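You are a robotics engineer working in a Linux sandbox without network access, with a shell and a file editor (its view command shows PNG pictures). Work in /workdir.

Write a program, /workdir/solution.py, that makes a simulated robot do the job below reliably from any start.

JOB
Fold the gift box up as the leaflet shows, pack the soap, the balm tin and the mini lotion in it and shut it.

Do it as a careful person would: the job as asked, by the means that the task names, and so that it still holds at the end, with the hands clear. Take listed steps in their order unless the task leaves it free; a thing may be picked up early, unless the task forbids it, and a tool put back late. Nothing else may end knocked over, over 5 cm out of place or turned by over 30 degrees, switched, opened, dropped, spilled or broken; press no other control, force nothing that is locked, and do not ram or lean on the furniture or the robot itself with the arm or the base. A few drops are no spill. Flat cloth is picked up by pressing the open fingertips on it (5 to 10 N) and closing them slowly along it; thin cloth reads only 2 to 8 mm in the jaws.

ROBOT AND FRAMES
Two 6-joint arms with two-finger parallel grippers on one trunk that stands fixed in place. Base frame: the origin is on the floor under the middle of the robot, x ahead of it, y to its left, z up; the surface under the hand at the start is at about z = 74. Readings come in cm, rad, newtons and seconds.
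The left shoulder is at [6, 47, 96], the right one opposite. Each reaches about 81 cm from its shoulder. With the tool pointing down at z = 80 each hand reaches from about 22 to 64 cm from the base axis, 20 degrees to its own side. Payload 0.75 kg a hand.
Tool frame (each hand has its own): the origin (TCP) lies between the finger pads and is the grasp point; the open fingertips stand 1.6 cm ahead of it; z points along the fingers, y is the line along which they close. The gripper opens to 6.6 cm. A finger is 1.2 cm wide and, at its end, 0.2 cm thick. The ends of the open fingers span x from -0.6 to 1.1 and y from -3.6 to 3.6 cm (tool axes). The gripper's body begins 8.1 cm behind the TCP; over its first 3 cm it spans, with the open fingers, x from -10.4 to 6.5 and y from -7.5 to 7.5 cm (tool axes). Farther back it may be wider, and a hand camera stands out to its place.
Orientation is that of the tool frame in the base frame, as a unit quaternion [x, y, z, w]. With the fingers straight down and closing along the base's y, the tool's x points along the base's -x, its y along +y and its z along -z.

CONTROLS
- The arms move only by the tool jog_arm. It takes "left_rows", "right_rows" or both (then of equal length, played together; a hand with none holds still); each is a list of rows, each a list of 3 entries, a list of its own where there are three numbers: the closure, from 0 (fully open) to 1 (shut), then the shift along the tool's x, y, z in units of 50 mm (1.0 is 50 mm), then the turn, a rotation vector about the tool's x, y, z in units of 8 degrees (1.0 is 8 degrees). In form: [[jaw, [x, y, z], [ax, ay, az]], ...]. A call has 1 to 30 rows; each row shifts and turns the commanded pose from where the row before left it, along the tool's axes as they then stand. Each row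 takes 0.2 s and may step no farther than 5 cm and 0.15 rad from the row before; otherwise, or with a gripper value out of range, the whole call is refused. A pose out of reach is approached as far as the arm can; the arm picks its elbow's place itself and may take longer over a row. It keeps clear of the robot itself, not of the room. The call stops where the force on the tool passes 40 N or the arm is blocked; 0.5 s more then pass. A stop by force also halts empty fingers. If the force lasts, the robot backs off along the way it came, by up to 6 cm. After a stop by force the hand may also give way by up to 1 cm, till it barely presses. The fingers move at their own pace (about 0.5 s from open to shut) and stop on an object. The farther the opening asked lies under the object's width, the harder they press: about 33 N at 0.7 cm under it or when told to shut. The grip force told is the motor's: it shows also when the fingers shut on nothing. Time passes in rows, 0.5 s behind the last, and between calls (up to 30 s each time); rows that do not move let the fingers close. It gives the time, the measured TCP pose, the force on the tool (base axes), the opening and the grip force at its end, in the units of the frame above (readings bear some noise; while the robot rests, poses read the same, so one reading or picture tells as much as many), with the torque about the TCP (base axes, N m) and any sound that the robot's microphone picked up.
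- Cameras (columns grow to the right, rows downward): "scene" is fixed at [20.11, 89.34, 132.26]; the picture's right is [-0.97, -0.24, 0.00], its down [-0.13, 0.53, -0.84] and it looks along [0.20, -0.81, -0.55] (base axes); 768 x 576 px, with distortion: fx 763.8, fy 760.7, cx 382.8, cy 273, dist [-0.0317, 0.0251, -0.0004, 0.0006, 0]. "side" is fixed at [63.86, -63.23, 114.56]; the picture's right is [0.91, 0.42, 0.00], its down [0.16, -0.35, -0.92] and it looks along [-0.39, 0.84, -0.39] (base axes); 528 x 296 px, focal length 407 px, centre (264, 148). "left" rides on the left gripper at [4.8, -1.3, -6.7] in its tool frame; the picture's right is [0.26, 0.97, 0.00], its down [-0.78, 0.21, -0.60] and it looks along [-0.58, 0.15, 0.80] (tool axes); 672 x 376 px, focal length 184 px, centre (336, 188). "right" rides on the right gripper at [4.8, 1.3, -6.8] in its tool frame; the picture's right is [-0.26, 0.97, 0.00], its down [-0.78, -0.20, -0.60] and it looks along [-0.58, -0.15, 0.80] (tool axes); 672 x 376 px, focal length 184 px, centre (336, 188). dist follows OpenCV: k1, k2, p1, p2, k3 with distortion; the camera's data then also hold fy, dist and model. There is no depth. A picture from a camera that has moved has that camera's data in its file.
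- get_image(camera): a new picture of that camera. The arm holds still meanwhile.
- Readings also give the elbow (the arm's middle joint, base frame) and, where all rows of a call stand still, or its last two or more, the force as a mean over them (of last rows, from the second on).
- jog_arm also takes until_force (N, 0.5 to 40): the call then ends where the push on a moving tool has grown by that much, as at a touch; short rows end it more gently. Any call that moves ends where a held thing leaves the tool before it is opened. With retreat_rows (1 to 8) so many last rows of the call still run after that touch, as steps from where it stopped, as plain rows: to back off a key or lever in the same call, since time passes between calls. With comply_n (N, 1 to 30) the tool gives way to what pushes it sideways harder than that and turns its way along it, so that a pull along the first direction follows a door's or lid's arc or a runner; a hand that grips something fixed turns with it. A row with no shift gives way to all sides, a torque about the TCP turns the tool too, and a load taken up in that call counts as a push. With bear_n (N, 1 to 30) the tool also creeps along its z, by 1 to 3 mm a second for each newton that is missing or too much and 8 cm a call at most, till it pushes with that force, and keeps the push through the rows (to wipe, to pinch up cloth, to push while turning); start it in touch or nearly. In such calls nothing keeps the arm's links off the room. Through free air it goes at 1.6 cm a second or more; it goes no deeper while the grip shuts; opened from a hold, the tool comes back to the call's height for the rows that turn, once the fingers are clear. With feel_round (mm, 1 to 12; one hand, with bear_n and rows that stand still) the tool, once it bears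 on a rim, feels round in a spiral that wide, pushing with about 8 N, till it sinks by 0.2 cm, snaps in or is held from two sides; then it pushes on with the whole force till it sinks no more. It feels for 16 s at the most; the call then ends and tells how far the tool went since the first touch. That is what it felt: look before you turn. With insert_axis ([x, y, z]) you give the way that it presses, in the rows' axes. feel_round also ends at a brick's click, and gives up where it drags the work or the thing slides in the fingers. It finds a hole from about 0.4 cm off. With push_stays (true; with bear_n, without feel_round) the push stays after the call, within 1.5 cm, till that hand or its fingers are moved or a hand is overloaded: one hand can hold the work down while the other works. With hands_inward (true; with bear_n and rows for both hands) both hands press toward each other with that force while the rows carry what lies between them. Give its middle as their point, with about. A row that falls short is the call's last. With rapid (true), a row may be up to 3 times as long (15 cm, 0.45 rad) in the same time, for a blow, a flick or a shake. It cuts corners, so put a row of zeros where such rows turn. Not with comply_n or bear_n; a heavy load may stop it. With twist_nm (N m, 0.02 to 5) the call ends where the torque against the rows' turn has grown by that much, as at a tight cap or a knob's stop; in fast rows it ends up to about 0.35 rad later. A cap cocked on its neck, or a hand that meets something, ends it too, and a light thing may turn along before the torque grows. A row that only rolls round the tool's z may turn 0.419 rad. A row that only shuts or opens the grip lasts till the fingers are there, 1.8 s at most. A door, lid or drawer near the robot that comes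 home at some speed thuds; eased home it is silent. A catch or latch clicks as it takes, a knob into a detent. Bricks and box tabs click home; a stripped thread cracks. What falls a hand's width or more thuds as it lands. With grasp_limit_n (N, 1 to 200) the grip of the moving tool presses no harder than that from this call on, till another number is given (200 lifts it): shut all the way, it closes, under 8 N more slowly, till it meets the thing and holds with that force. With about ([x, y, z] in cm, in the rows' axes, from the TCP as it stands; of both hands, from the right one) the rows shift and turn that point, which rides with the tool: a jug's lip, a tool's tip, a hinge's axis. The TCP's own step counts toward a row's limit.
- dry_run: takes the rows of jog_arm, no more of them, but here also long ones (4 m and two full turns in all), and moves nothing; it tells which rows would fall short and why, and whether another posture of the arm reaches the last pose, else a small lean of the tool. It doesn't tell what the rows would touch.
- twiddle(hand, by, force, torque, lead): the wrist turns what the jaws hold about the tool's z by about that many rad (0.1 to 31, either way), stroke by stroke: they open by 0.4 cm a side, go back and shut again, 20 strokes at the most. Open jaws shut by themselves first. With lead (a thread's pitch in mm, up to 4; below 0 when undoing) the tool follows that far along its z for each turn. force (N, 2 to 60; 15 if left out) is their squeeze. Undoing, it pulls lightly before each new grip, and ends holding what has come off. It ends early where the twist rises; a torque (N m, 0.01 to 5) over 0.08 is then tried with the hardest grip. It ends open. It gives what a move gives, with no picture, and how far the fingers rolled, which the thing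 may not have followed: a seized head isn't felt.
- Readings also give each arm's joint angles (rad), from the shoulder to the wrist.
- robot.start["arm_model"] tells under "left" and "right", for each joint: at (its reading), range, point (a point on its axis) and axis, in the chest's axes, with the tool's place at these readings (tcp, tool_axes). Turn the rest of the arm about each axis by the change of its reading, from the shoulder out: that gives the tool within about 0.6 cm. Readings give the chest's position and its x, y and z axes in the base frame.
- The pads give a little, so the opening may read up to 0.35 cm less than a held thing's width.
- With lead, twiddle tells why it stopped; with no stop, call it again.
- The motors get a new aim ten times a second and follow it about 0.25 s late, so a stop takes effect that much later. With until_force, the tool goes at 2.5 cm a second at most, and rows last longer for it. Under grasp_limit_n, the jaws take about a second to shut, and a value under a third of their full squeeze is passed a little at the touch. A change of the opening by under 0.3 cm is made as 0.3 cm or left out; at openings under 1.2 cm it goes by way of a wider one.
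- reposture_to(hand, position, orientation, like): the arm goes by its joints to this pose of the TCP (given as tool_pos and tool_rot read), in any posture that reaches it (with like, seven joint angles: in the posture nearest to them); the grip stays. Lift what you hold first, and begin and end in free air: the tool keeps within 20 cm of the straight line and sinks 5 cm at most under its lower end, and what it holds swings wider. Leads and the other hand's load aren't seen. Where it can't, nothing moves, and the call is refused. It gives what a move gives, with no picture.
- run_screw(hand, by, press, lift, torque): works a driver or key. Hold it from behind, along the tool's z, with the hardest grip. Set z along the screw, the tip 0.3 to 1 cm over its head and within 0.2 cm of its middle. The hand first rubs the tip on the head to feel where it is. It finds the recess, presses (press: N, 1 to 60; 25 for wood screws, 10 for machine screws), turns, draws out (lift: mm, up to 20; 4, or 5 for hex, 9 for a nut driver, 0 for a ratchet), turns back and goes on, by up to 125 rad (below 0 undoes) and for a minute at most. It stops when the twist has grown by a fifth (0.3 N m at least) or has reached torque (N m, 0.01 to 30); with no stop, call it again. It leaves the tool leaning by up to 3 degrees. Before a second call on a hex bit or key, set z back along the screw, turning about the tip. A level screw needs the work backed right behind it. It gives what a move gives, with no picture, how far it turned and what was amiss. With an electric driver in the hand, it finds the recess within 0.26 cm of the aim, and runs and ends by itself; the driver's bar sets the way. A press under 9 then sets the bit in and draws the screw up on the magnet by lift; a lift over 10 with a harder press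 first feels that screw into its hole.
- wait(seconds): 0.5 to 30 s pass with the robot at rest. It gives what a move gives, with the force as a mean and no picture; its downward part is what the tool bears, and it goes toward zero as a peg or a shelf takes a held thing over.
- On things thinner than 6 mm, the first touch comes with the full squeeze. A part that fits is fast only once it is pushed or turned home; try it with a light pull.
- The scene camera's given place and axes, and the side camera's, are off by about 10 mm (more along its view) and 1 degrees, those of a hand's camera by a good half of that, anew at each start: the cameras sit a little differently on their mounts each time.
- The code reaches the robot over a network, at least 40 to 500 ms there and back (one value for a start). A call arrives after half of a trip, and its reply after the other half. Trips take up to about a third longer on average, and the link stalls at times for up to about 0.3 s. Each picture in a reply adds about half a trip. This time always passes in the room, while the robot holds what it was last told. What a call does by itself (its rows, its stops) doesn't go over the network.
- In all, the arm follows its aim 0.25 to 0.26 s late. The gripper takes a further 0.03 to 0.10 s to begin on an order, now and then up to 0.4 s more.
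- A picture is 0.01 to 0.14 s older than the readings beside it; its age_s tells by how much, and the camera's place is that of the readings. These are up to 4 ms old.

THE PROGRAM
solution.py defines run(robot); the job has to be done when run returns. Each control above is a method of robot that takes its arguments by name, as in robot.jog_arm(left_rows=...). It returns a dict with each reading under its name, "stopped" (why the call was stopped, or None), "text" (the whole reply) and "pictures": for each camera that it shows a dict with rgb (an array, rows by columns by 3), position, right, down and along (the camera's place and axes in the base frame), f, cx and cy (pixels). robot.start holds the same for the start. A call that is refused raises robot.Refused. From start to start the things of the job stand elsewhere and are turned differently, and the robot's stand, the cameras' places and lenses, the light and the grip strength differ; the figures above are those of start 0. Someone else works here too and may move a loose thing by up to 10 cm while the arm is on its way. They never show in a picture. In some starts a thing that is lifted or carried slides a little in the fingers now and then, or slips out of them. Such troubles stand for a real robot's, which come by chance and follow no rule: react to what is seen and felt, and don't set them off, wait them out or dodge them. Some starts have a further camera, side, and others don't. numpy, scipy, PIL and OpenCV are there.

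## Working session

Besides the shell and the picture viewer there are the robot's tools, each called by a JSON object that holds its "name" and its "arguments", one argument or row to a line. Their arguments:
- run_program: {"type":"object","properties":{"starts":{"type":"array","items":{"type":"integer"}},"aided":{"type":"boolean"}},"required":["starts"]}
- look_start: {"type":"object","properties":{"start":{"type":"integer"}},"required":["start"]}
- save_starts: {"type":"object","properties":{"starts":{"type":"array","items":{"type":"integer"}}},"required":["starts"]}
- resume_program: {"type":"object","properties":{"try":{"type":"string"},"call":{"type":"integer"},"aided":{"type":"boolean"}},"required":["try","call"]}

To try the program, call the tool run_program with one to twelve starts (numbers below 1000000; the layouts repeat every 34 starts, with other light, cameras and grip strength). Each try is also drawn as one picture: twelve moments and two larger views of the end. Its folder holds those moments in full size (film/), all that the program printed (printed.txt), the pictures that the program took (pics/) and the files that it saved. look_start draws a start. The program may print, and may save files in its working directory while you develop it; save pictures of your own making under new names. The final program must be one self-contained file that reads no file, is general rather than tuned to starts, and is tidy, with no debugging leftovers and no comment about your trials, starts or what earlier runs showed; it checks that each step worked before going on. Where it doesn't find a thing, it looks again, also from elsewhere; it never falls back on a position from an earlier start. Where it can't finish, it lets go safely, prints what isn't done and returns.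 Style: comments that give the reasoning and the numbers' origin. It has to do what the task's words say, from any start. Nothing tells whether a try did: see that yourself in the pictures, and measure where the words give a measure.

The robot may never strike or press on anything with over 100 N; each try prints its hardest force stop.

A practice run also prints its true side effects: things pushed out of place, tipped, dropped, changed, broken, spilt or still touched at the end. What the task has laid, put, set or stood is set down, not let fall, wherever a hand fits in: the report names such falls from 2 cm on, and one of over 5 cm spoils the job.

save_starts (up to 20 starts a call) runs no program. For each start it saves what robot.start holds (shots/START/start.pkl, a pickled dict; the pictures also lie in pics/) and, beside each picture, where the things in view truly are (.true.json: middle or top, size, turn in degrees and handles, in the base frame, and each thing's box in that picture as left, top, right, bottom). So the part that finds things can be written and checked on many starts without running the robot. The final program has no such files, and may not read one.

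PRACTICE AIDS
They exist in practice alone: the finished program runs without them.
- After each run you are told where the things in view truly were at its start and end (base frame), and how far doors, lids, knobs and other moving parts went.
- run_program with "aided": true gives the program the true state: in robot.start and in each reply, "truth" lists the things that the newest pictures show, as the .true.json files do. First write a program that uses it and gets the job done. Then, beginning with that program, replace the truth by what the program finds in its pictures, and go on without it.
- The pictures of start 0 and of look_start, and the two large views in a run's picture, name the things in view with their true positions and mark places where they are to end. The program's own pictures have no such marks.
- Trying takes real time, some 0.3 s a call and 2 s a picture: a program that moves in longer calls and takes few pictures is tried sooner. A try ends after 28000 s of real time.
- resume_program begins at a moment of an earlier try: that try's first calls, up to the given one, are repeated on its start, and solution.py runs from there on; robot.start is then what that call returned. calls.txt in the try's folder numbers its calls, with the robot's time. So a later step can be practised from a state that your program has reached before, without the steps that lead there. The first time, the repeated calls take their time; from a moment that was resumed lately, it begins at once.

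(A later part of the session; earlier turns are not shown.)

```bash
cd /workdir; cat src/1_base.py; cat dev/mk; cat dev/ls; cat dev/sum
```

```text
"""Fold the gift box as its leaflet shows, pack the soap, the tin and the lotion, and shut the lid.

Units are cm, N and degrees; joint angles are in rad. Most moves are given in the box frame: origin on the table
under the middle of the box's floor, X along the front wall away from the robot, Y toward the lid, Z up.

Three facts shape the work:
- The hands are read some degrees off, so both arms are first calibrated against the blank's known outline.
- A crease gives elastically for about 12 degrees and then keeps only 0.55 to 0.6 of the angle it was held at,
  so whatever is to stand square is bent to about 145 degrees and held there for a while.
- The card is light and slides, so one hand holds it while the other folds.
"""
import contextlib
import itertools
import math

import cv2
import numpy as np
from scipy.ndimage import uniform_filter
from scipy.spatial import ConvexHull
from scipy.spatial.transform import Rotation

TABLE = 74.0            # height of the table, from the task
BOARD = TABLE + 0.8     # top of the board that the goods lie on
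EX, EY, EZ = np.eye(3)


class Stuck(Exception):
    """A step can't be done."""


class Bumped(Exception):
    """A move was cut short: by force, by a slip, or at the end of an arm's reach."""


# ---------------------------------------------------------------------------------------------- geometry

def V(*numbers):
    return np.array(numbers, float)


def norm(v):
    return float(np.linalg.norm(v))


def unit(v):
    return np.asarray(v, float) / norm(v)


def cosd(angle):
    return math.cos(math.radians(angle))


def sind(angle):
    return math.sin(math.radians(angle))


def between(low, high):
    """Angles to try for a crease: close enough together for the edge fit to take over."""
    return range(low, high + 1, 4)


def turn(rotvec):
    return cv2.Rodrigues(np.asarray(rotvec, float))[0]


def rot(axis, angle):
    return turn(unit(axis) * math.radians(angle))


def rz(angle):
    return rot(EZ, angle)


def frame(z, x):
    """The tool orientation whose fingers point along z and whose x lies nearest to the given one."""
    z = unit(z)
    x = unit(x - z * (x @ z))
    return np.column_stack([x, np.cross(z, x), z])


def lean(toward_x, toward_y, x=-EY):
    """Fingers down, the wrist leaning by these angles. By default the jaws close along X."""
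    return frame(-V(math.tan(math.radians(toward_x)), math.tan(math.radians(toward_y)), 1), x)


DOWN = frame(-EZ, -EX)      # fingers straight down, jaws along Y
TIP = V(0.25, 0, 1.6)       # middle of the fingertips' edge in the tool frame, from the task
OPEN = 6.6                  # the widest opening


def lowest_tip(R, side=None, opening=0.0):
    """The lower corner of a leaning fingertip, which is 1.2 wide: of the finger on the given side, if open."""
    y = 0 if side is None else np.sign(R[:, 1] @ side) * opening / 2
    return V(TIP[0] + 0.6 * np.clip(-5 * R[2, 0], -1, 1), y, TIP[2])


# -------------------------------------------------------------------------------------------- kinematics
# Lengths and axes are those of robot.start["arm_model"]; of the seven joints that are read, the third is fixed.

SHOULDER = {'left': V(6, 47, 96), 'right': V(6, -47, 96)}
JOINT_SIGNS = {'left': V(-1, 1, 1, -1, 1, -1), 'right': np.ones(6)}
UPPER_ARM, ELBOW_SKEW = math.hypot(30, 6), math.atan2(6, 30)
FOREARM, HAND = 30.0, 19.98
FLANGE = V([0, 0, 1], [0, 1, 0], [-1, 0, 0])


def joints(hand, reply):
    return V(*reply[hand + '_joint angles'])[[0, 1, 3, 4, 5, 6]] * JOINT_SIGNS[hand]


def forward(hand, q):
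    """The TCP's place and orientation, and its Jacobian (shift over turn)."""
    shoulder = turn(EZ * q[0])
    elbow = SHOULDER[hand] + shoulder @ V(math.sin(q[1] + ELBOW_SKEW), 0, math.cos(q[1] + ELBOW_SKEW)) * UPPER_ARM
    fore = shoulder @ turn(EY * (q[1] + q[2] - math.pi / 2))
    wrist = elbow + FOREARM * fore[:, 0]
    rolled = fore @ turn(EX * q[3])
    bent = rolled @ turn(EY * q[4])
    R = bent @ turn(EX * q[5]) @ FLANGE
    p = wrist + HAND * R[:, 2]
    axes = V(EZ, shoulder[:, 1], shoulder[:, 1], fore[:, 0], rolled[:, 1], bent[:, 0])
    points = V(SHOULDER[hand], SHOULDER[hand], elbow, wrist, wrist, wrist)
    return p, R, np.c_[np.cross(axes, p - points), axes].T


def inverse(hand, p, R):
    """The joints for a TCP pose, elbow up and wrist bent down; None if it is out of reach."""
    wrist = p - HAND * R[:, 2] - SHOULDER[hand]
    d = norm(wrist)
    if d > UPPER_ARM + FOREARM - 1e-3:
        return None
    q0 = math.atan2(wrist[1], wrist[0])
    q1 = math.acos(wrist[2] / d) - math.acos((UPPER_ARM**2 + d * d - FOREARM**2) / (2 * UPPER_ARM * d)) - ELBOW_SKEW
    q2 = math.pi - math.acos((UPPER_ARM**2 + FOREARM**2 - d * d) / (2 * UPPER_ARM * FOREARM)) + ELBOW_SKEW
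    M = (turn(EZ * q0) @ turn(EY * (q1 + q2 - math.pi / 2))).T @ R @ FLANGE.T
    return V(q0, q1, q2, math.atan2(M[1, 0], -M[2, 0]), math.acos(np.clip(M[0, 0], -1, 1)),
             math.atan2(M[0, 1], M[0, 2]))


# ---------------------------------------------------------------------------------------------- the card
# Measured on the flat blank, in the box frame. The ears hang on the side walls, the wings and the flap on the lid.

CARD = 0.27                         # thickness
HALF_X, HALF_Y = 8.65, 6.9          # the floor's creases
SIDE, EAR_Y = 4.76, 6.57            # height of a side wall; where its ears hinge
FRONT, TOP = 4.82, 0.68             # height of the front wall; width of its top
BACK, LID, WING_X = 4.81, 12.79, 8.17   # height of the back wall; depth and half width of the lid
SIDES = {'far': 1, 'near': -1}      # the sign of X


def cut_blank():
    """Per panel: its parent, a point of its crease, the axis that it folds up about, and its outline."""
    def both(points):
        return points + [(-x, y) for x, y in points[::-1]]

    panels = {
        'floor': (None, None, None, both([(HALF_X, -HALF_Y), (HALF_X, HALF_Y)])),
        'front_wall': ('floor', -EY * HALF_Y, -EX, both([(8.6, -6.9), (8.6, -11.72)])),
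        'wall_top': ('front_wall', -EY * 11.72, -EX, both([(8.4, -11.72), (8.4, -12.4)])),
        'inner_wall': ('wall_top', -EY * 12.4, -EX, both([(8.35, -12.4), (8.05, -16.9)])),
        'back_wall': ('floor', EY * HALF_Y, EX, both([(8.5, 6.9), (8.5, 11.71)])),
        'lid': ('back_wall', EY * 11.71, EX, both([(WING_X, 11.71), (WING_X, 24.5)])),
        'flap': ('lid', EY * 24.5, EX, both([(7.66, 24.5), (6.46, 28.34)]))}
    for end, s in SIDES.items():
        for name, parent, point, axis, outline in (
                ('side', 'floor', EX * s * HALF_X, -EY * s,
                 [(8.65, -6.57), (13.41, -6.57), (13.41, 6.57), (8.65, 6.57)]),
                ('front_ear', end + '_side', -EY * EAR_Y, -EX,
                 [(8.88, -6.57), (13.2, -6.57), (13.2, -10.7), (12.25, -12.45), (8.88, -12.45)]),
                ('back_ear', end + '_side', EY * EAR_Y, EX,
                 [(8.88, 6.57), (13.2, 6.57), (13.2, 10.2), (12.2, 12.05), (8.88, 12.05)]),
                ('wing', 'lid', EX * s * WING_X, -EY * s,
                 [(8.17, 12.36), (9.3, 12.7), (10.2, 13.55), (11.17, 14.88), (12.1, 16.7), (12.1, 22.27),
                  (8.17, 23.65)])):
            panels[f'{end}_{name}'] = (parent, point, axis, [(s * x, y) for x, y in outline])
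    return {name: (*hinge, np.c_[outline, np.zeros(len(outline))]) for name, (*hinge, outline) in panels.items()}


PANELS = cut_blank()
CREASES = list(PANELS)[1:]


def hangs_on(panel, crease):
    return panel is not None and (panel == crease or hangs_on(PANELS[panel][0], crease))


def edges_of(outline):
    """Start, end and outward normal of each edge of a convex outline."""
    for a, b in zip(outline, np.roll(outline, -1, 0)):
        out = np.cross(unit(b - a), EZ)
        yield a, b, out * np.sign(out @ (a - outline.mean(0)))


FENCES = [V(*[(*out, out @ a) for a, _, out in edges_of(outline)]) for *_, outline in PANELS.values()]


def within(k, points):
    """Which of these points of the flat blank lie on panel k."""
    return (points @ FENCES[k][:, :3].T < FENCES[k][:, 3]).all(1)


def sample_rims():
    """A point every 0.45 cm round each panel: its panel, its place, the edge's direction and outward normal."""
    rows = [(k, *(a + (b - a) * u), *unit(b - a), *out)
            for k, (*_, outline) in enumerate(PANELS.values()) for a, b, out in edges_of(outline)
            for n in [int(norm(b - a) / 0.45)] for u in (np.arange(n) + 0.5) / n]
    rows = V(*rows)
    return rows[:, 0].astype(int), rows[:, 1:4], rows[:, 4:7], rows[:, 7:]


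OWNER, RIM, ALONG, OUTWARD = sample_rims()
IS_CUT = ~np.any([within(k, RIM + 0.03 * OUTWARD) for k in range(len(PANELS))], 0)     # else it is a crease
MOVES_WITH = np.array([[hangs_on(panel, crease) for crease in CREASES] for panel in PANELS])[OWNER]


def fold_up(origin, B, angles):
    """Per panel the rotation and shift that take the flat blank's middle plane into the base frame."""
    poses = {'floor': (B, origin + B[:, 2] * CARD / 2)}
    for name, angle in zip(CREASES, angles):
        parent, point, axis, _ = PANELS[name]
        R, t = poses[parent]
        Q = rot(axis, angle)
        poses[name] = (R @ Q, t + R @ (point - Q @ point))
    return poses


def slabs(poses):
    """The corners of both faces of each panel."""
    return [np.r_[PANELS[name][3] - EZ * CARD / 2, PANELS[name][3] + EZ * CARD / 2] @ R.T + t
            for name, (R, t) in poses.items()]


#!/usr/bin/env python3
"""mk [final] [runs/X/wN.pkl] [stop=step] [extra.py]: build solution.py"""
import sys,glob,base64,os
os.chdir('/workdir'); s=''.join(open(f).read() for f in sorted(glob.glob('src/*.py')))
if 'final' not in sys.argv:
    s+=open('dev/debug.py').read()
    for a in sys.argv[1:]:
        if a.endswith('.pkl'): s=s.replace('RESUME = None','RESUME = %r'%base64.b64encode(open(a,'rb').read()).decode())
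        if a.startswith('stop='): s=s.replace('STOP = None','STOP = %r'%a[5:])
        if a.endswith('.py'): s+=open(a).read()
open('solution.py','w').write(s); os.chdir('/tmp'); exec(compile(s,'solution.py','exec'),{})
#!/bin/bash
# ls rundir [from-pattern] : short log
cat $1/log.txt | sed -E 's/(fbe|nbe|ffe|nfe|fs|ns)=-?[0-9]+\?? //g; s/(fw|gw|nw)=(8[6-9]|9[0-2])\?? //g; s/iw=(9[7-9]|10[0-2])\?? //; s/wt=(7[7-9]|8[0-2])\?? //' | sed -n "/${2:-==}/,/${3:-XXXX}/p" | cut -c1-${W:-190}
#!/usr/bin/env python3
"""sum RUNPREFIX: what was not plain sailing"""
import sys,glob,re,collections
for r in sorted(glob.glob('/workdir/runs/'+sys.argv[1]+'*')):
    L=open(r+'/log.txt').read().split('\n'); out=[]; tries=collections.Counter(); looks=collections.Counter()
    for l in L:
        if l.startswith('cal'): out.append('cal '+l.split()[1])
        elif l.startswith('-- ') and 'try:' in l: tries[re.sub(r'^the | does not.*| is not.*','',l.split('try: ')[1])]+=1
        elif ' LOOK ' in l or ' CHECK ' in l:
            f=l.split()[2]; last=re.findall(r'[SL]|[sl]!',f)[-2:]; looks['/'.join(sorted(last,key=str.lower))]+=1
            if len(re.findall(r'[SL]|[sl]!',f))>6 or all('!' in x for x in last): out.append(' '.join(l.split()[:3]))
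            off=[o for o in re.findall(r' ([a-z]+[+-]\d+)',l.split('|')[0].partition('OFF')[2]) if abs(int(re.search(r'[+-]\d+',o)[0]))>7 and o[:2] not in ('wt','iw') and not (o[0]=='f' and o[1]=='-' and ' l=9' in l)]
            if off: out.append(l.split()[0]+' OFF '+' '.join(off))
        elif 'BUMP' in l: out.append(' '.join(l.split()[:2])+' BUMP '+re.sub(r'stopped in | \(the readings.*|; the comm.*','',l.split('BUMPED ')[1])[:70])
        elif 'thud' in l: out.append(' '.join(l.split()[:2])+' thud')
        elif l.startswith('STOP'): out.append(l[:200])
        elif l.startswith('FINI'): out.append(' '.join(w for w in l.split() if w.startswith(('FINI','t=','bw','l=','wt','f='))))
    print('##',r[-12:],{k:v for k,v in tries.items() if v>(3 if k=='blank' else 2 if k=='box' else 1)},{k:v for k,v in looks.items() if k!='L/S'}); print('   '+'; '.join(o for o in out if o!='cal SLLLLLLLLRRRRRRRRS'))
```

```bash
cd /workdir; cat src/2_vision.py
```

```text
# -------------------------------------------------------------------------------------------- seeing the card

def camera(picture):
    """A picture with its camera's place p, its axes R, and the colour measures that tell card from the rest."""
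    u, _, v = np.linalg.svd(np.column_stack([picture['right'], picture['down'], picture['along']]))
    r, g, b = np.moveaxis(picture['rgb'].astype(np.float32), -1, 0)
    # The card's redness is 0.3 or more in any light; table, board and cut edges stay under 0.15.
    return dict(picture, p=V(*picture['position']), R=u @ v, tone=np.dstack([r - g, (r - g) / (r + g + b + 12), g]))


def project(cam, points):
    d = (points - cam['p']) @ cam['R']
    z = np.maximum(d[..., 2], 0.3)
    x, y = d[..., 0] / z, d[..., 1] / z
    if 'dist' in cam:
        k1, k2, p1, p2, k3 = cam['dist']
        r = np.minimum(x * x + y * y, 1)
        g = 1 + k1 * r + k2 * r**2 + k3 * r**3
        x, y = x * g + 2 * p1 * x * y + p2 * (r + 2 * x * x), y * g + p1 * (r + 2 * y * y) + 2 * p2 * x * y
    return np.stack([cam['cx'] + cam['f'] * x, cam['cy'] + cam.get('fy', cam['f']) * y], -1)


def top_view(cam, image, centre, span, step):
    """The image as seen from straight above on the level plane through centre, and each cell's place."""
    ticks = np.arange(-int(span / step), int(span / step) + 1) * step
    x, y = np.meshgrid(ticks, ticks)
    cells = centre + np.dstack([x, y, 0 * x])
    return cv2.remap(image, project(cam, cells).astype(np.float32), None, cv2.INTER_LINEAR), cells


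def is_red(tone):
    return tone[..., 1] > 0.2


def is_backdrop(tone):
    """Neither card nor the robot, which is dark and may hide card."""
    return (tone[..., 1] < 0.12) & (tone[..., 2] > 45)


def is_table(tone):
    return (tone[..., 1] < -0.015) & (tone[..., 2] > 45)


def fill(mask, corners):
    cv2.fillConvexPoly(mask, cv2.convexHull((corners.clip(-8e3, 8e3) * 4).astype(np.int32)), 1, shift=2)


def silhouette(cam, poses):
    mask = np.zeros(cam['rgb'].shape[:2], np.uint8)
    for corners in slabs(poses):
        if ((corners - cam['p']) @ cam['R'][:, 2]).min() < 1:       # keep what lies before the lens
            corners = np.linspace(corners, np.roll(corners, -1, 0), 12).reshape(-1, 3)
            corners = corners[(corners - cam['p']) @ cam['R'][:, 2] > 1]
        if len(corners) > 2:
            fill(mask, project(cam, corners))
    return mask


def unhidden(cam, poses, points):
    """Which points have no card before them; the last 0.4 cm are their own panel."""
    clear = np.ones(len(points), bool)
    for k, (R, t) in enumerate(poses.values()):
        eye = (cam['p'] - t) @ R
        rays = (points - cam['p']) @ R
        share = -eye[2] / (rays[:, 2] + 1e-9)
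        before = (share > 0) & ((1 - share) * np.linalg.norm(rays, axis=1) > 0.4)
        clear &= ~(before & within(k, eye + rays * share[:, None]))
    return clear


def expected_edges(cam, poses, clearance):
    """The rim points that should show: as the border of the red, or as a brown cut edge with red on both sides.

    Gives their indices, places, pixels, the outward normals in the picture, and which are of the second kind.
    """
    Rs, shifts = (V(*part)[OWNER] for part in zip(*poses.values()))
    rim, along, outward = (np.einsum('nij,nj->ni', Rs, v) for v in (RIM, ALONG, OUTWARD))
    points = rim + shifts
    uv = project(cam, points)
    normal = (project(cam, points + 0.05 * along) - uv)[:, ::-1] * (1, -1)
    normal /= np.linalg.norm(normal, axis=1, keepdims=True) + 1e-9

    def across(shift):
        return ((project(cam, points + shift) - uv) * normal).sum(1)

    normal *= np.sign(across(0.05 * outward))[:, None]
    face, to_eye = Rs[:, :, 2] * CARD / 2, cam['p'] - points
    half_width = across(face)
    mask = silhouette(cam, poses)
    size = np.array(mask.shape[::-1])

    def covered(pixels):
        at = np.rint(uv + normal * (np.abs(half_width) + abs(pixels))[:, None] * np.sign(pixels)).astype(int)
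        return mask[tuple(at.clip(0, size - 1).T[::-1])] > 0

    in_view = (-to_eye @ cam['R'][:, 2] > 3) & (uv > 5).all(1) & (uv < size - 6).all(1)
    border = in_view & ~(covered(2.2) | covered(4) | covered(max(4, clearance)))
    line = (in_view & IS_CUT & ((outward * to_eye).sum(1) > 0) & (np.abs(half_width) > 0.45)
            & covered(3) & covered(-3) & unhidden(cam, poses, points))
    # At a cut edge the red ends with the face that is in sight, at a crease with the outer one.
    side = np.where(IS_CUT, np.sign((face * to_eye).sum(1)), np.sign(half_width)) * border
    i = np.flatnonzero(border | line)
    points = (points + face * side[:, None])[i]
    return i, points, project(cam, points), normal[i], line[i]


def across_edges(cam, uv, normal, steps):
    """The picture's tone at these steps along each normal."""
    at = (uv[:, None] + steps[None, :, None] * normal[:, None]).astype(np.float32)
    return cv2.remap(cam['tone'], at, None, cv2.INTER_LINEAR, borderMode=cv2.BORDER_REPLICATE)


def find_edges(cam, uv, normal, line, reach):
    """Search the picture along each normal: how many pixels off the edge truly lies, and whether it was found."""
    steps = np.arange(-reach - 3, reach + 4.0)
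    tone = across_edges(cam, uv, normal, steps)
    excess, red = tone[..., 0], tone[..., 1]
    step = (excess[:, 2:-4] - excess[:, 4:-2]) / 6 * (
        is_red(tone[:, :-6]) & is_backdrop(tone[:, 6:]) & (red[:, 5:-1] < 0.14))
    dip = (np.minimum(red[:, :-6], red[:, 6:]) - red[:, 3:-3]) / 0.07 * (is_red(tone[:, :-6]) & is_red(tone[:, 6:]))
    strength = np.where(line[:, None], dip, step) * np.exp(-0.5 * (steps[3:-3] / reach) ** 2)
    best, row = strength.argmax(1), np.arange(len(uv))[:, None]
    window = best[:, None] + np.arange(7)
    excess, red = excess[row, window], red[row, window]
    fall = np.maximum(excess[:, :-1] - excess[:, 1:], 0)
    depth = np.maximum(red[:, [0, 6]].min(1, keepdims=True) - red, 0)
    fine = np.where(line, depth @ np.arange(-3, 4) / (depth.sum(1) + 1e-6),
                    fall @ np.arange(-2.5, 3) / (fall.sum(1) + 1e-6))
    return steps[best + 3] + fine, strength.max(1) > 1


def evidence(cam, poses):
    """How many of the expected edge points the picture bears out, and how many it belies with even red or table."""
    _, _, uv, normal, line = expected_edges(cam, poses, 3)
    if not len(uv):
        return 0, 0
    found, tone = find_edges(cam, uv, normal, line, 3)[1], across_edges(cam, uv, normal, np.arange(-3, 4.0))
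    return found.sum(), (~found & (is_red(tone).all(1) | is_table(tone).all(1))).sum()


class World:
    """A Kalman estimate of all that the pictures tell, as one vector x with covariance P.

    Per arm: 6 joint offsets, a shift, and 6 errors of the camera's mount. Then the scene camera's 6 errors, the
    box (place, tilt, heading), the angles of the 14 creases, and 6 errors of the present picture alone.
    """
    AT = {'left': 0, 'right': 15, 'scene': 30}
    BOX, FOLD, OWN = 36, 42, 56
    NEAR, WIDE = (14, 9, 6, 4, 3, 2), (50, 36, 24, 16, 10, 6, 4, 3, 2)      # pixels searched, round by round

    def __init__(self, start):
        self.mount = {}
        for hand in SHOULDER:
            cam = camera(start['pictures'][hand])
            p, R, _ = forward(hand, joints(hand, start))
            self.mount[hand] = (cam['p'] - p) @ R, R.T @ cam['R']
        self.forget()

    def forget(self):
        # Spreads as the task gives them: a hand is 2 to 6 degrees off, the scene camera 1 cm and 1 degree, a
        # hand's camera half of that.
        arm = np.r_[np.radians([1.5, 1.2, 1.5, 3.5, 2, 2.5]), 0.25, 0.25, 0.4, [0.45] * 3, [0.009] * 3]
        spread = np.r_[arm, arm, [1.2] * 3, [0.015] * 3, 3, 3, 0.02, 0.001, 0.001, 0.1, [0.1] * 14, [1] * 6]
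        self.x, self.P = np.zeros(len(spread)), np.diag(spread**2)
        self.put((42, 10, TABLE), 0)        # the middle of the reach, where the search begins
        self.calibrating = True

    def box(self, x=None):
        """The box frame's origin and axes."""
        b = (self.x if x is None else x)[self.BOX:self.FOLD]
        return b[:3].copy(), turn((b[3], b[4], 0)) @ turn(EZ * b[5])

    @property
    def yaw(self):
        return math.degrees(self.x[self.BOX + 5])

    def poses(self, x):
        return fold_up(*self.box(x), x[self.FOLD:self.OWN])

    def angle(self, crease):
        return self.x[self.FOLD + CREASES.index(crease)]

    def doubt(self, first, spreads):
        for i, spread in enumerate(spreads, first):
            self.P[i, :] = self.P[:, i] = 0
            self.P[i, i] = spread**2

    def folded(self, crease, angle, spread):
        self.x[self.FOLD + CREASES.index(crease)] = angle
        self.doubt(self.FOLD + CREASES.index(crease), [spread])

    def put(self, origin, yaw, tilt=0):
        self.x[self.BOX:self.FOLD] = *origin, *np.radians([tilt * cosd(yaw), tilt * sind(yaw), yaw])

    def moved(self, cm, degrees, held=False):
        """A box in a pinch may stand 3 mm and 2 degrees off what is meant; a free one lies flat."""
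        if not held:
            self.put((*self.box()[0][:2], TABLE), self.yaw)
        self.doubt(self.BOX, (cm, cm, *((0.25, 0.03, 0.03) if held else (0.02, 0.001, 0.001)), math.radians(degrees)))

    def corrected(self, cam, x):
        """The camera where x puts it, and how its place and turn depend on x."""
        name = cam['name']
        i = self.AT[name]
        A = np.zeros((6, len(x)))
        A[:, self.OWN:] = np.eye(6)
        if name == 'scene':
            p, R = cam['told'][0] + x[i:i + 3], turn(x[i + 3:i + 6]) @ cam['told'][1]
            A[:, i:i + 6] = np.eye(6)
        else:
            tcp, tool, J = forward(name, cam['told'] + x[i:i + 6])
            offset, axes = self.mount[name]
            lever = tool @ (offset + x[i + 9:i + 12])
            p, R = tcp + x[i + 6:i + 9] + lever, tool @ turn(x[i + 12:i + 15]) @ axes
            J[:3] += np.cross(J[3:].T, lever).T
            A[:, i:i + 6], A[:3, i + 6:i + 9], A[:3, i + 9:i + 12], A[3:, i + 12:i + 15] = J, np.eye(3), tool, tool
        return dict(cam, p=p + x[self.OWN:self.OWN + 3], R=turn(x[self.OWN + 3:]) @ R), A

    def view(self, name, reply):
        cam = camera(reply['pictures'][name])
        told = cam['p'], cam['R']
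        if name != 'scene':         # a hand camera's place stands for the joint readings of that moment
            offset, axes = self.mount[name]
            tool = cam['R'] @ axes.T
            told = inverse(name, cam['p'] - tool @ offset, tool)
        self.x[self.OWN:] = 0
        return self.corrected(dict(cam, name=name, told=told), self.x)[0]

    def fit(self, cam, reaches=NEAR, rough=False):
        """Pull the model's edges onto the picture's. Nothing is changed unless they then agree."""
        self.x[self.OWN:] = 0
        self.doubt(self.OWN, np.repeat([0.07, 0.002], 3) * (0.3 if cam['name'] == 'scene' else 1))
        free = np.arange(0 if self.calibrating else self.BOX, len(self.x))
        prior, x = np.linalg.inv(self.P[np.ix_(free, free)]), self.x.copy()
        for reach in reaches:
            cam, A = self.corrected(cam, x)
            poses = self.poses(x)
            i, points, uv, normal, line = expected_edges(cam, poses, 0.6 * reach)
            if len(i) < 20:
                return False
            off, found = find_edges(cam, uv, normal, line, reach)
            found &= ~line | (reach < 10)       # thin lines are too alike for a wide search
            if found.sum() < 20:
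                return False
            i, points, uv, normal, off = (a[found] for a in (i, points, uv, normal, off))
            slope = np.stack([((project(cam, points + 0.01 * e) - uv) * normal).sum(1) / 0.01 for e in np.eye(3)], 1)
            J = -np.c_[slope, np.cross(points - cam['p'], slope)] @ A
            J[:, self.BOX:self.FOLD] = np.c_[slope, np.cross(points - self.box(x)[0], slope)]
            for k, crease in enumerate(CREASES):
                (R, t), (_, point, axis, _) = poses[crease], PANELS[crease]
                J[:, self.FOLD + k] = MOVES_WITH[i, k] * np.radians(np.cross(points - t - R @ point, slope) @ R @ axis)
            J, step, noise = J[:, free], np.zeros(len(free)), max(0.5, reach / 4)
            for _ in range(5):                  # least squares, with outliers weighted down
                weight = 1 / (1 + ((off - J @ step) / (1.5 * noise)) ** 2) / (2 * noise) ** 2
                H = J.T @ (J * weight[:, None]) + prior
                step = np.linalg.solve(H, J.T @ (weight * off) - prior @ (x - self.x)[free])
            x[free] += step
        agree = np.abs(off - J @ step) < 1
        borne_out, belied = evidence(self.corrected(cam, x)[0], self.poses(x))
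        least_share, most_belied = (0.45, 0.7) if rough else (0.6, 0.35)
        if agree.sum() < 40 or agree.mean() < least_share or belied > most_belied * borne_out:
            return False
        self.x = x
        self.P[np.ix_(free, free)] = np.linalg.inv(H)
        return True

    def misfit(self, cam, x):
        """A point for each edge point that is belied, and for each 0.5 square cm of red or table out of place.

        Those borne out count for less, since one edge of the picture may bear out several of the model.
        """
        poses, tone = self.poses(x), cam['tone']
        wrong = np.where(silhouette(cam, poses), is_table(tone), is_red(tone) & (tone[..., 0] > 12)).sum()
        borne_out, belied = evidence(cam, poses)
        return belied - 0.3 * borne_out + wrong * (norm(self.box()[0] - cam['p']) / cam['f']) ** 2 / 0.5

    def sweep(self, cams, creases, choices):
        """Set a crease, or several that go together, to the choice of angles that explains the pictures best."""
        creases, x = np.atleast_1d(creases), self.x.copy()
        k = [self.FOLD + CREASES.index(crease) for crease in creases]
        costs = [sum(self.misfit(cam, x) for cam in cams) + 0.05 * norm(x[k] - self.x[k]) for x[k] in choices]
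        for crease, angle in zip(creases, np.atleast_1d(choices[np.argmin(costs)])):
            self.folded(crease, angle, 4)

    def explain(self, cams, doubts, wide):
        """Fit the model to all pictures, with the doubtful creases looked for over their spans.

        Rough rounds come first: a crease is judged well only once the box itself is in place.
        """
        x, P = self.x.copy(), self.P.copy()
        for rough, sought in ((True, {}), (True, doubts), (False, doubts)):
            self.P, fitted = P.copy(), False
            for creases, choices in sought.items():
                self.sweep(cams, creases, choices)
            for cam in cams:
                fitted |= self.fit(cam, self.WIDE[1:] if wide and not fitted else self.NEAR, rough)
            wide &= not fitted
        if not fitted:
            self.x, self.P = x, P
        return fitted

    def find_box(self, cam, span, swing):
        """Slide and turn the card's outline over the red on the table, this far from where it is thought to be."""
        step, middle = 0.5, V(*self.box()[0][:2], TABLE + CARD)
        tone, cells = top_view(cam, cam['tone'], middle, span + 30, step)
        votes = is_red(tone).astype(np.float32) - is_backdrop(tone)
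        x, best = self.x.copy(), (0.4, None, None)      # 0.4: the least share of the outline that has to show
        for yaw in self.yaw + np.arange(-swing, swing, 3):
            x[self.BOX + 5] = math.radians(yaw)
            shape = np.zeros((161, 161), np.uint8)
            for corners in slabs(self.poses(x)):
                rays = corners - cam['p']
                shadow = cam['p'] + rays * (middle[2] - cam['p'][2]) / rays[:, 2:]
                fill(shape, (shadow - middle)[:, :2] / step + 80)
            kernel = (2.0 * shape - cv2.dilate(shape, np.ones((7, 7)))) / shape.sum()
            score = cv2.filter2D(votes, -1, kernel, borderType=cv2.BORDER_CONSTANT)
            score[np.abs(cells - middle).max(-1) > span] = 0
            if score.max() > best[0]:
                best = score.max(), cells.reshape(-1, 3)[score.argmax()], yaw
        if best[1] is not None:
            self.put(*best[1:])
            self.moved(3, 6)
        return best[1] is not None


# ------------------------------------------------------------------------------------------- seeing the goods
# Per thing: length, width and height, and a drawing of its top as layers (from, to, width, colour) along its
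# length. A layer without width is a disc.

GOODS = {
    'soap': ((7.5, 4.8, 2.2), [(-3.65, 3.65, 4.6, (178, 142, 150)), (-2.75, 2.75, 3.35, (207, 199, 175))]),
    'tin': ((4.9, 4.9, 2.0), [(0, 2.35, 0, (150, 152, 135)), (0, 1.87, 0, (58, 86, 65))]),
    'lotion': ((10.1, 3.8, 2.2), [(-4.95, 3, 3.6, (195, 120, 62)), (3, 5, 3.4, (214, 202, 177)),
                                  (-3.85, 2.3, 2.7, (216, 206, 182)), (-0.8, 0, 1.4, (217, 168, 120))])}
SYMMETRY = {'lotion': 360, 'tin': 1, 'soap': 180}       # degrees after which the top looks the same


def tints(rgb):
    """Brightness and two hues as logarithms, so that light and colour cast only add a constant."""
    r, g, b = np.moveaxis(np.log(rgb.astype(np.float32) + 12), -1, 0)
    return np.dstack([(r + g + b) / 3, 2 * (r - g), 2 * (b - g)])


def drawing(name, yaw, step):
    """The top's tints, slightly blurred as a camera shows them, and weights that cover the top alone."""
    size, layers = GOODS[name]
    n = int(0.56 * size[0] / step)
    x, y = np.meshgrid(*[np.arange(-3 * n - 1, 3 * n + 2) * step / 3] * 2)
    u, v = x * cosd(yaw) + y * sind(yaw), y * cosd(yaw) - x * sind(yaw)
    rgba = np.zeros((*x.shape, 4), np.float32)
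    for a, b, width, colour in layers:
        rgba[(u > a) & (u < b) & (abs(v) < width / 2) if width else np.hypot(u, v) < b] = (*colour, 1)
    rgba = cv2.resize(rgba, (2 * n + 1, 2 * n + 1), interpolation=cv2.INTER_AREA)
    soft, top = cv2.GaussianBlur(rgba, (0, 0), 0.14 / step), (rgba[..., 3] > 0.6).astype(np.float32)
    return tints(soft[..., :3] / np.maximum(soft[..., 3:], 0.01)), top / top.sum()


def match(cam, name, centre, span, step, yaws):
    """The best correlation of the drawing with the picture, less tolls for the wrong hue and for what is hidden.

    Gives the score, the place and the yaw. What is nearly black is a finger, or lies outside the picture.
    """
    blur = 0.08 * cam['f'] / norm(centre - cam['p'])        # the drawings leave out print finer than 2 mm
    rgb, cells = top_view(cam, cv2.GaussianBlur(cam['rgb'], (0, 0), blur), centre, span + 6, step)
    shown = cv2.erode((rgb.max(2) > 42).astype(np.float32), np.ones((2 * int(0.3 / step) + 1,) * 2))
    seen, best = np.moveaxis(tints(rgb), -1, 0) * shown, (-9, centre, 0)
    for yaw in yaws:
        drawn, weights = drawing(name, yaw, step)
        drawn = np.moveaxis(drawn, -1, 0)
        share = np.maximum(cv2.filter2D(shown, -1, weights), 0.01)

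        def mean(image, pattern=1):
            return cv2.filter2D(image, -1, weights * pattern) / share

        level, due = V(*map(mean, seen)), V(*(mean(shown, tint) for tint in drawn))
        contrast = np.maximum(mean((seen**2).sum(0)) - (level**2).sum(0), 0)
        own = np.maximum(mean(shown, (drawn**2).sum(0)) - (due**2).sum(0), 1e-3)
        shared = sum(map(mean, seen, drawn)) - (level * due).sum(0)
        score = shared / np.sqrt(own * (contrast + 0.05 * own)) - 0.4 * ((level - due)[1:] ** 2).sum(0)
        score -= 0.5 * (1 - share)
        score[(np.abs(cells - centre).max(-1) > span) | (share < 0.6)] = -9
        if score.max() > best[0]:
            best = score.max(), cells.reshape(-1, 3)[score.argmax()], yaw
    return best


def find_good(cam, name, around, span, least=0.55):
    """The point under a thing's middle and its heading, if it lies within span of a point at that height; else None.

    A top in full view scores about 0.8, one in the hand's shadow 0.5 or more, anything else under 0.5.
    """
    height = EZ * GOODS[name][0][2]
    _, top, yaw = match(cam, name, around + height, span, 0.3, range(0, SYMMETRY[name], 10))
    score, top, yaw = match(cam, name, top, 0.6, 0.1, yaw + np.arange(-7.5, 8, 1.5))
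    return (top - height, yaw) if score > least else None


def find_lying(cam, name, around, span):
    """The same for a thing that may lie on the board, the table or the box's floor: the colour round it tells."""
    found = (find_good(cam, name, V(*around[:2], BOARD), span) or find_good(cam, name, V(*around[:2], TABLE), span))
    if found:
        (length, width, _), (under, yaw) = GOODS[name][0], found
        tone, cells = top_view(cam, cam['tone'], V(*under[:2], TABLE), 8, 0.25)
        gap = (np.abs((cells - under) @ rz(yaw))[..., :2] - (length / 2, width / 2)).max(-1)
        tone = tone[(gap > 0.5) & (gap < 2)]
        red, table, other = is_red(tone).sum(), is_table(tone).sum(), is_backdrop(tone).sum()
        z = TABLE + CARD if red > other else TABLE if table > 0.55 * other else BOARD
        found = find_good(cam, name, V(*under[:2], z), 2) or found
    return found


# A thing that has slipped out of the hand may lie on any face, or aslant. It is then known by its colours alone.
BACKDROPS = V((112, 131, 111), (170, 145, 105), (150, 50, 42))      # table, board and card in the drawings' light
ROUNDNESS = {'soap': (12, 12), 'tin': (2, 12), 'lotion': (6, 5)}    # of outline and edge: 2 is round, more is square


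def skin(name):
    """A thing as a rounded block, in small facets: their middles, and their normals times their areas."""
    half, (plan, edge) = V(*GOODS[name][0]) / 2, ROUNDNESS[name]
    ticks = np.linspace(-1, 1, 7)
    points = V(*(p for p in itertools.product(ticks, ticks, ticks[::2]) if np.abs(p).max() == 1))
    size = np.linalg.norm(np.c_[np.linalg.norm(points[:, :2], plan, axis=1), points[:, 2]], edge, axis=1)
    hull = ConvexHull(points / size[:, None] * half)
    a, b, c = hull.points[hull.simplices.T]
    return (a + b + c) / 3, hull.equations[:, :3] * np.linalg.norm(np.cross(b - a, c - a), axis=1)[:, None] / 2


def others_in_view(cams, name, around):
    """Points round each of the other things that lie label up near by."""
    for other in GOODS.keys() - {name}:
        if found := next(filter(None, (find_lying(cam, other, around, 15) for cam in cams[::2])), None):
            yield found[0] + EZ * GOODS[other][0][2] / 2 + 1.12 * skin(other)[0] @ rz(found[1]).T


def votes(cam, name, poses, others, points):
    """What a picture says of each point: 1 for the thing's hues, less than 0 for others, 0 if it may be hidden."""
    backdrops, own = tints(BACKDROPS[None])[0], tints(V(*(layer[3] for layer in GOODS[name][1]))[None])[0]
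    seen, table = tints(cv2.GaussianBlur(cam['rgb'], (0, 0), 0.7)), is_table(cam['tone'])
    if table.sum() > 2000:      # the table's known colour takes out the light and the colour cast
        seen += backdrops[0] - np.median(seen[table], 0)
    seen[..., 1] = np.maximum(seen[..., 1], own[:, 1].min() if name == 'tin' else -9)       # a deeper green is green
    near, other = (np.min([np.linalg.norm((seen - tint)[..., 1:], axis=2) for tint in palette], 0)
                   for palette in (own, backdrops))
    other[cv2.erode(silhouette(cam, poses), np.ones((5, 5))) > 0] = 1       # before the card, little is mistaken
    # The tin mirrors what is round it, so a foreign hue tells less against it.
    vote = np.clip((np.minimum(other, 0.4) - near) / 0.1, -0.5 if name == 'tin' else -2, 1).astype(np.float32)
    redness = cam['tone'][..., 1]
    vote[(seen[..., 0] < backdrops[0, 0] - 0.6) & (redness > -0.08) & (redness < 0.2)] = 0      # the robot
    taken = np.zeros(vote.shape, np.uint8)
    for hull in others:
        fill(taken, project(cam, hull))
    _, patch, stats, _ = cv2.connectedComponentsWithStats((vote > 0).astype(np.uint8))
    too_wide = stats[:, cv2.CC_STAT_AREA] > (12 * cam['f'] / norm(points.mean((0, 1)) - cam['p'])) ** 2
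    vote[(vote > 0) & (too_wide[patch] | (taken > 0))] = 0      # the room's floor and the labels are much like the tin
    said = cv2.remap(vote, project(cam, points).astype(np.float32), None, cv2.INTER_LINEAR)
    return said * unhidden(cam, poses, points.reshape(-1, 3)).reshape(said.shape)


def find_body(cams, name, poses, around, span, level=False):
    """The pose in which a thing's outlines take in most votes: their mean, its middle, and its axes, longest first.

    The best of many random poses are varied ever more finely. If level, it lies flat at around's height.
    The mean is 0.55 to 0.95 where the thing is and under 0.35 elsewhere; for the tin, 0.25 to 0.85 and under 0.1.
    """
    (facets, normals), (length, _, height), step = skin(name), GOODS[name][0], 0.25
    ticks = np.arange(-span - length / 2, span + length / 2, step)
    heights = around[2] + np.arange(-0.5, 2.8, step) if level else TABLE + np.arange(-0.5, 11, step)
    cells = np.stack(np.meshgrid(around[0] + ticks, around[1] + ticks, heights, indexing='ij'), -1)
    others = [] if level else list(others_in_view(cams, name, around))
    said = np.stack([votes(cam, name, poses, others, cells.reshape(len(ticks), -1, 3)) for cam in cams], -1)
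    said = said.reshape(*cells.shape[:3], -1)
    said[[0, -1]] = said[:, [0, -1]] = said[:, :, [0, -1]] = -2
    said[cells[..., 0] > 58] = -2           # at the end of the reach the leaflet's white passes for a label
    sights, rng = V(*(unit(cam['p'] - around) for cam in cams)), np.random.default_rng(0)
    shift, spin = (V(1, 1, 0), EZ) if level else np.ones((2, 3))
    likely = np.maximum(uniform_filter(said.mean(-1), 6), 0).ravel() ** 4 + 1e-12
    middles = cells.reshape(-1, 3)[rng.choice(len(likely), 4000, p=likely / likely.sum())]
    middles = middles * shift + (around + EZ * height / 2) * (1 - shift)
    axes = Rotation.from_rotvec(rng.normal(0, 1.5, middles.shape) * spin)
    for spread in 0.8 ** np.arange(14):
        Rs = axes.as_matrix()
        at = np.rint((middles[:, None] + facets @ Rs.swapaxes(1, 2) - cells[0, 0, 0]) / step).astype(int)
        areas = np.maximum(normals @ (sights @ Rs).swapaxes(1, 2), 0)
        scores = (said[tuple(np.moveaxis(at.clip(0, np.subtract(cells.shape[:3], 1)), -1, 0))] * areas).sum((1, 2))
        best = np.argsort(-scores + 1e3 * (middles[:, 2] > TABLE + 6.5))[:100]      # nothing holds it higher up
        body = scores[best[0]] / areas[best[0]].sum(), middles[best[0]], Rs[best[0]]
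        kin = np.repeat(best, 12)
        noise = rng.normal(0, spread, (2, len(kin), 3)) * (np.arange(len(kin)) % 12 > 0)[:, None]
        middles, axes = middles[kin] + 0.7 * shift * noise[0], Rotation.from_rotvec(0.3 * spin * noise[1]) * axes[kin]
    return body
```

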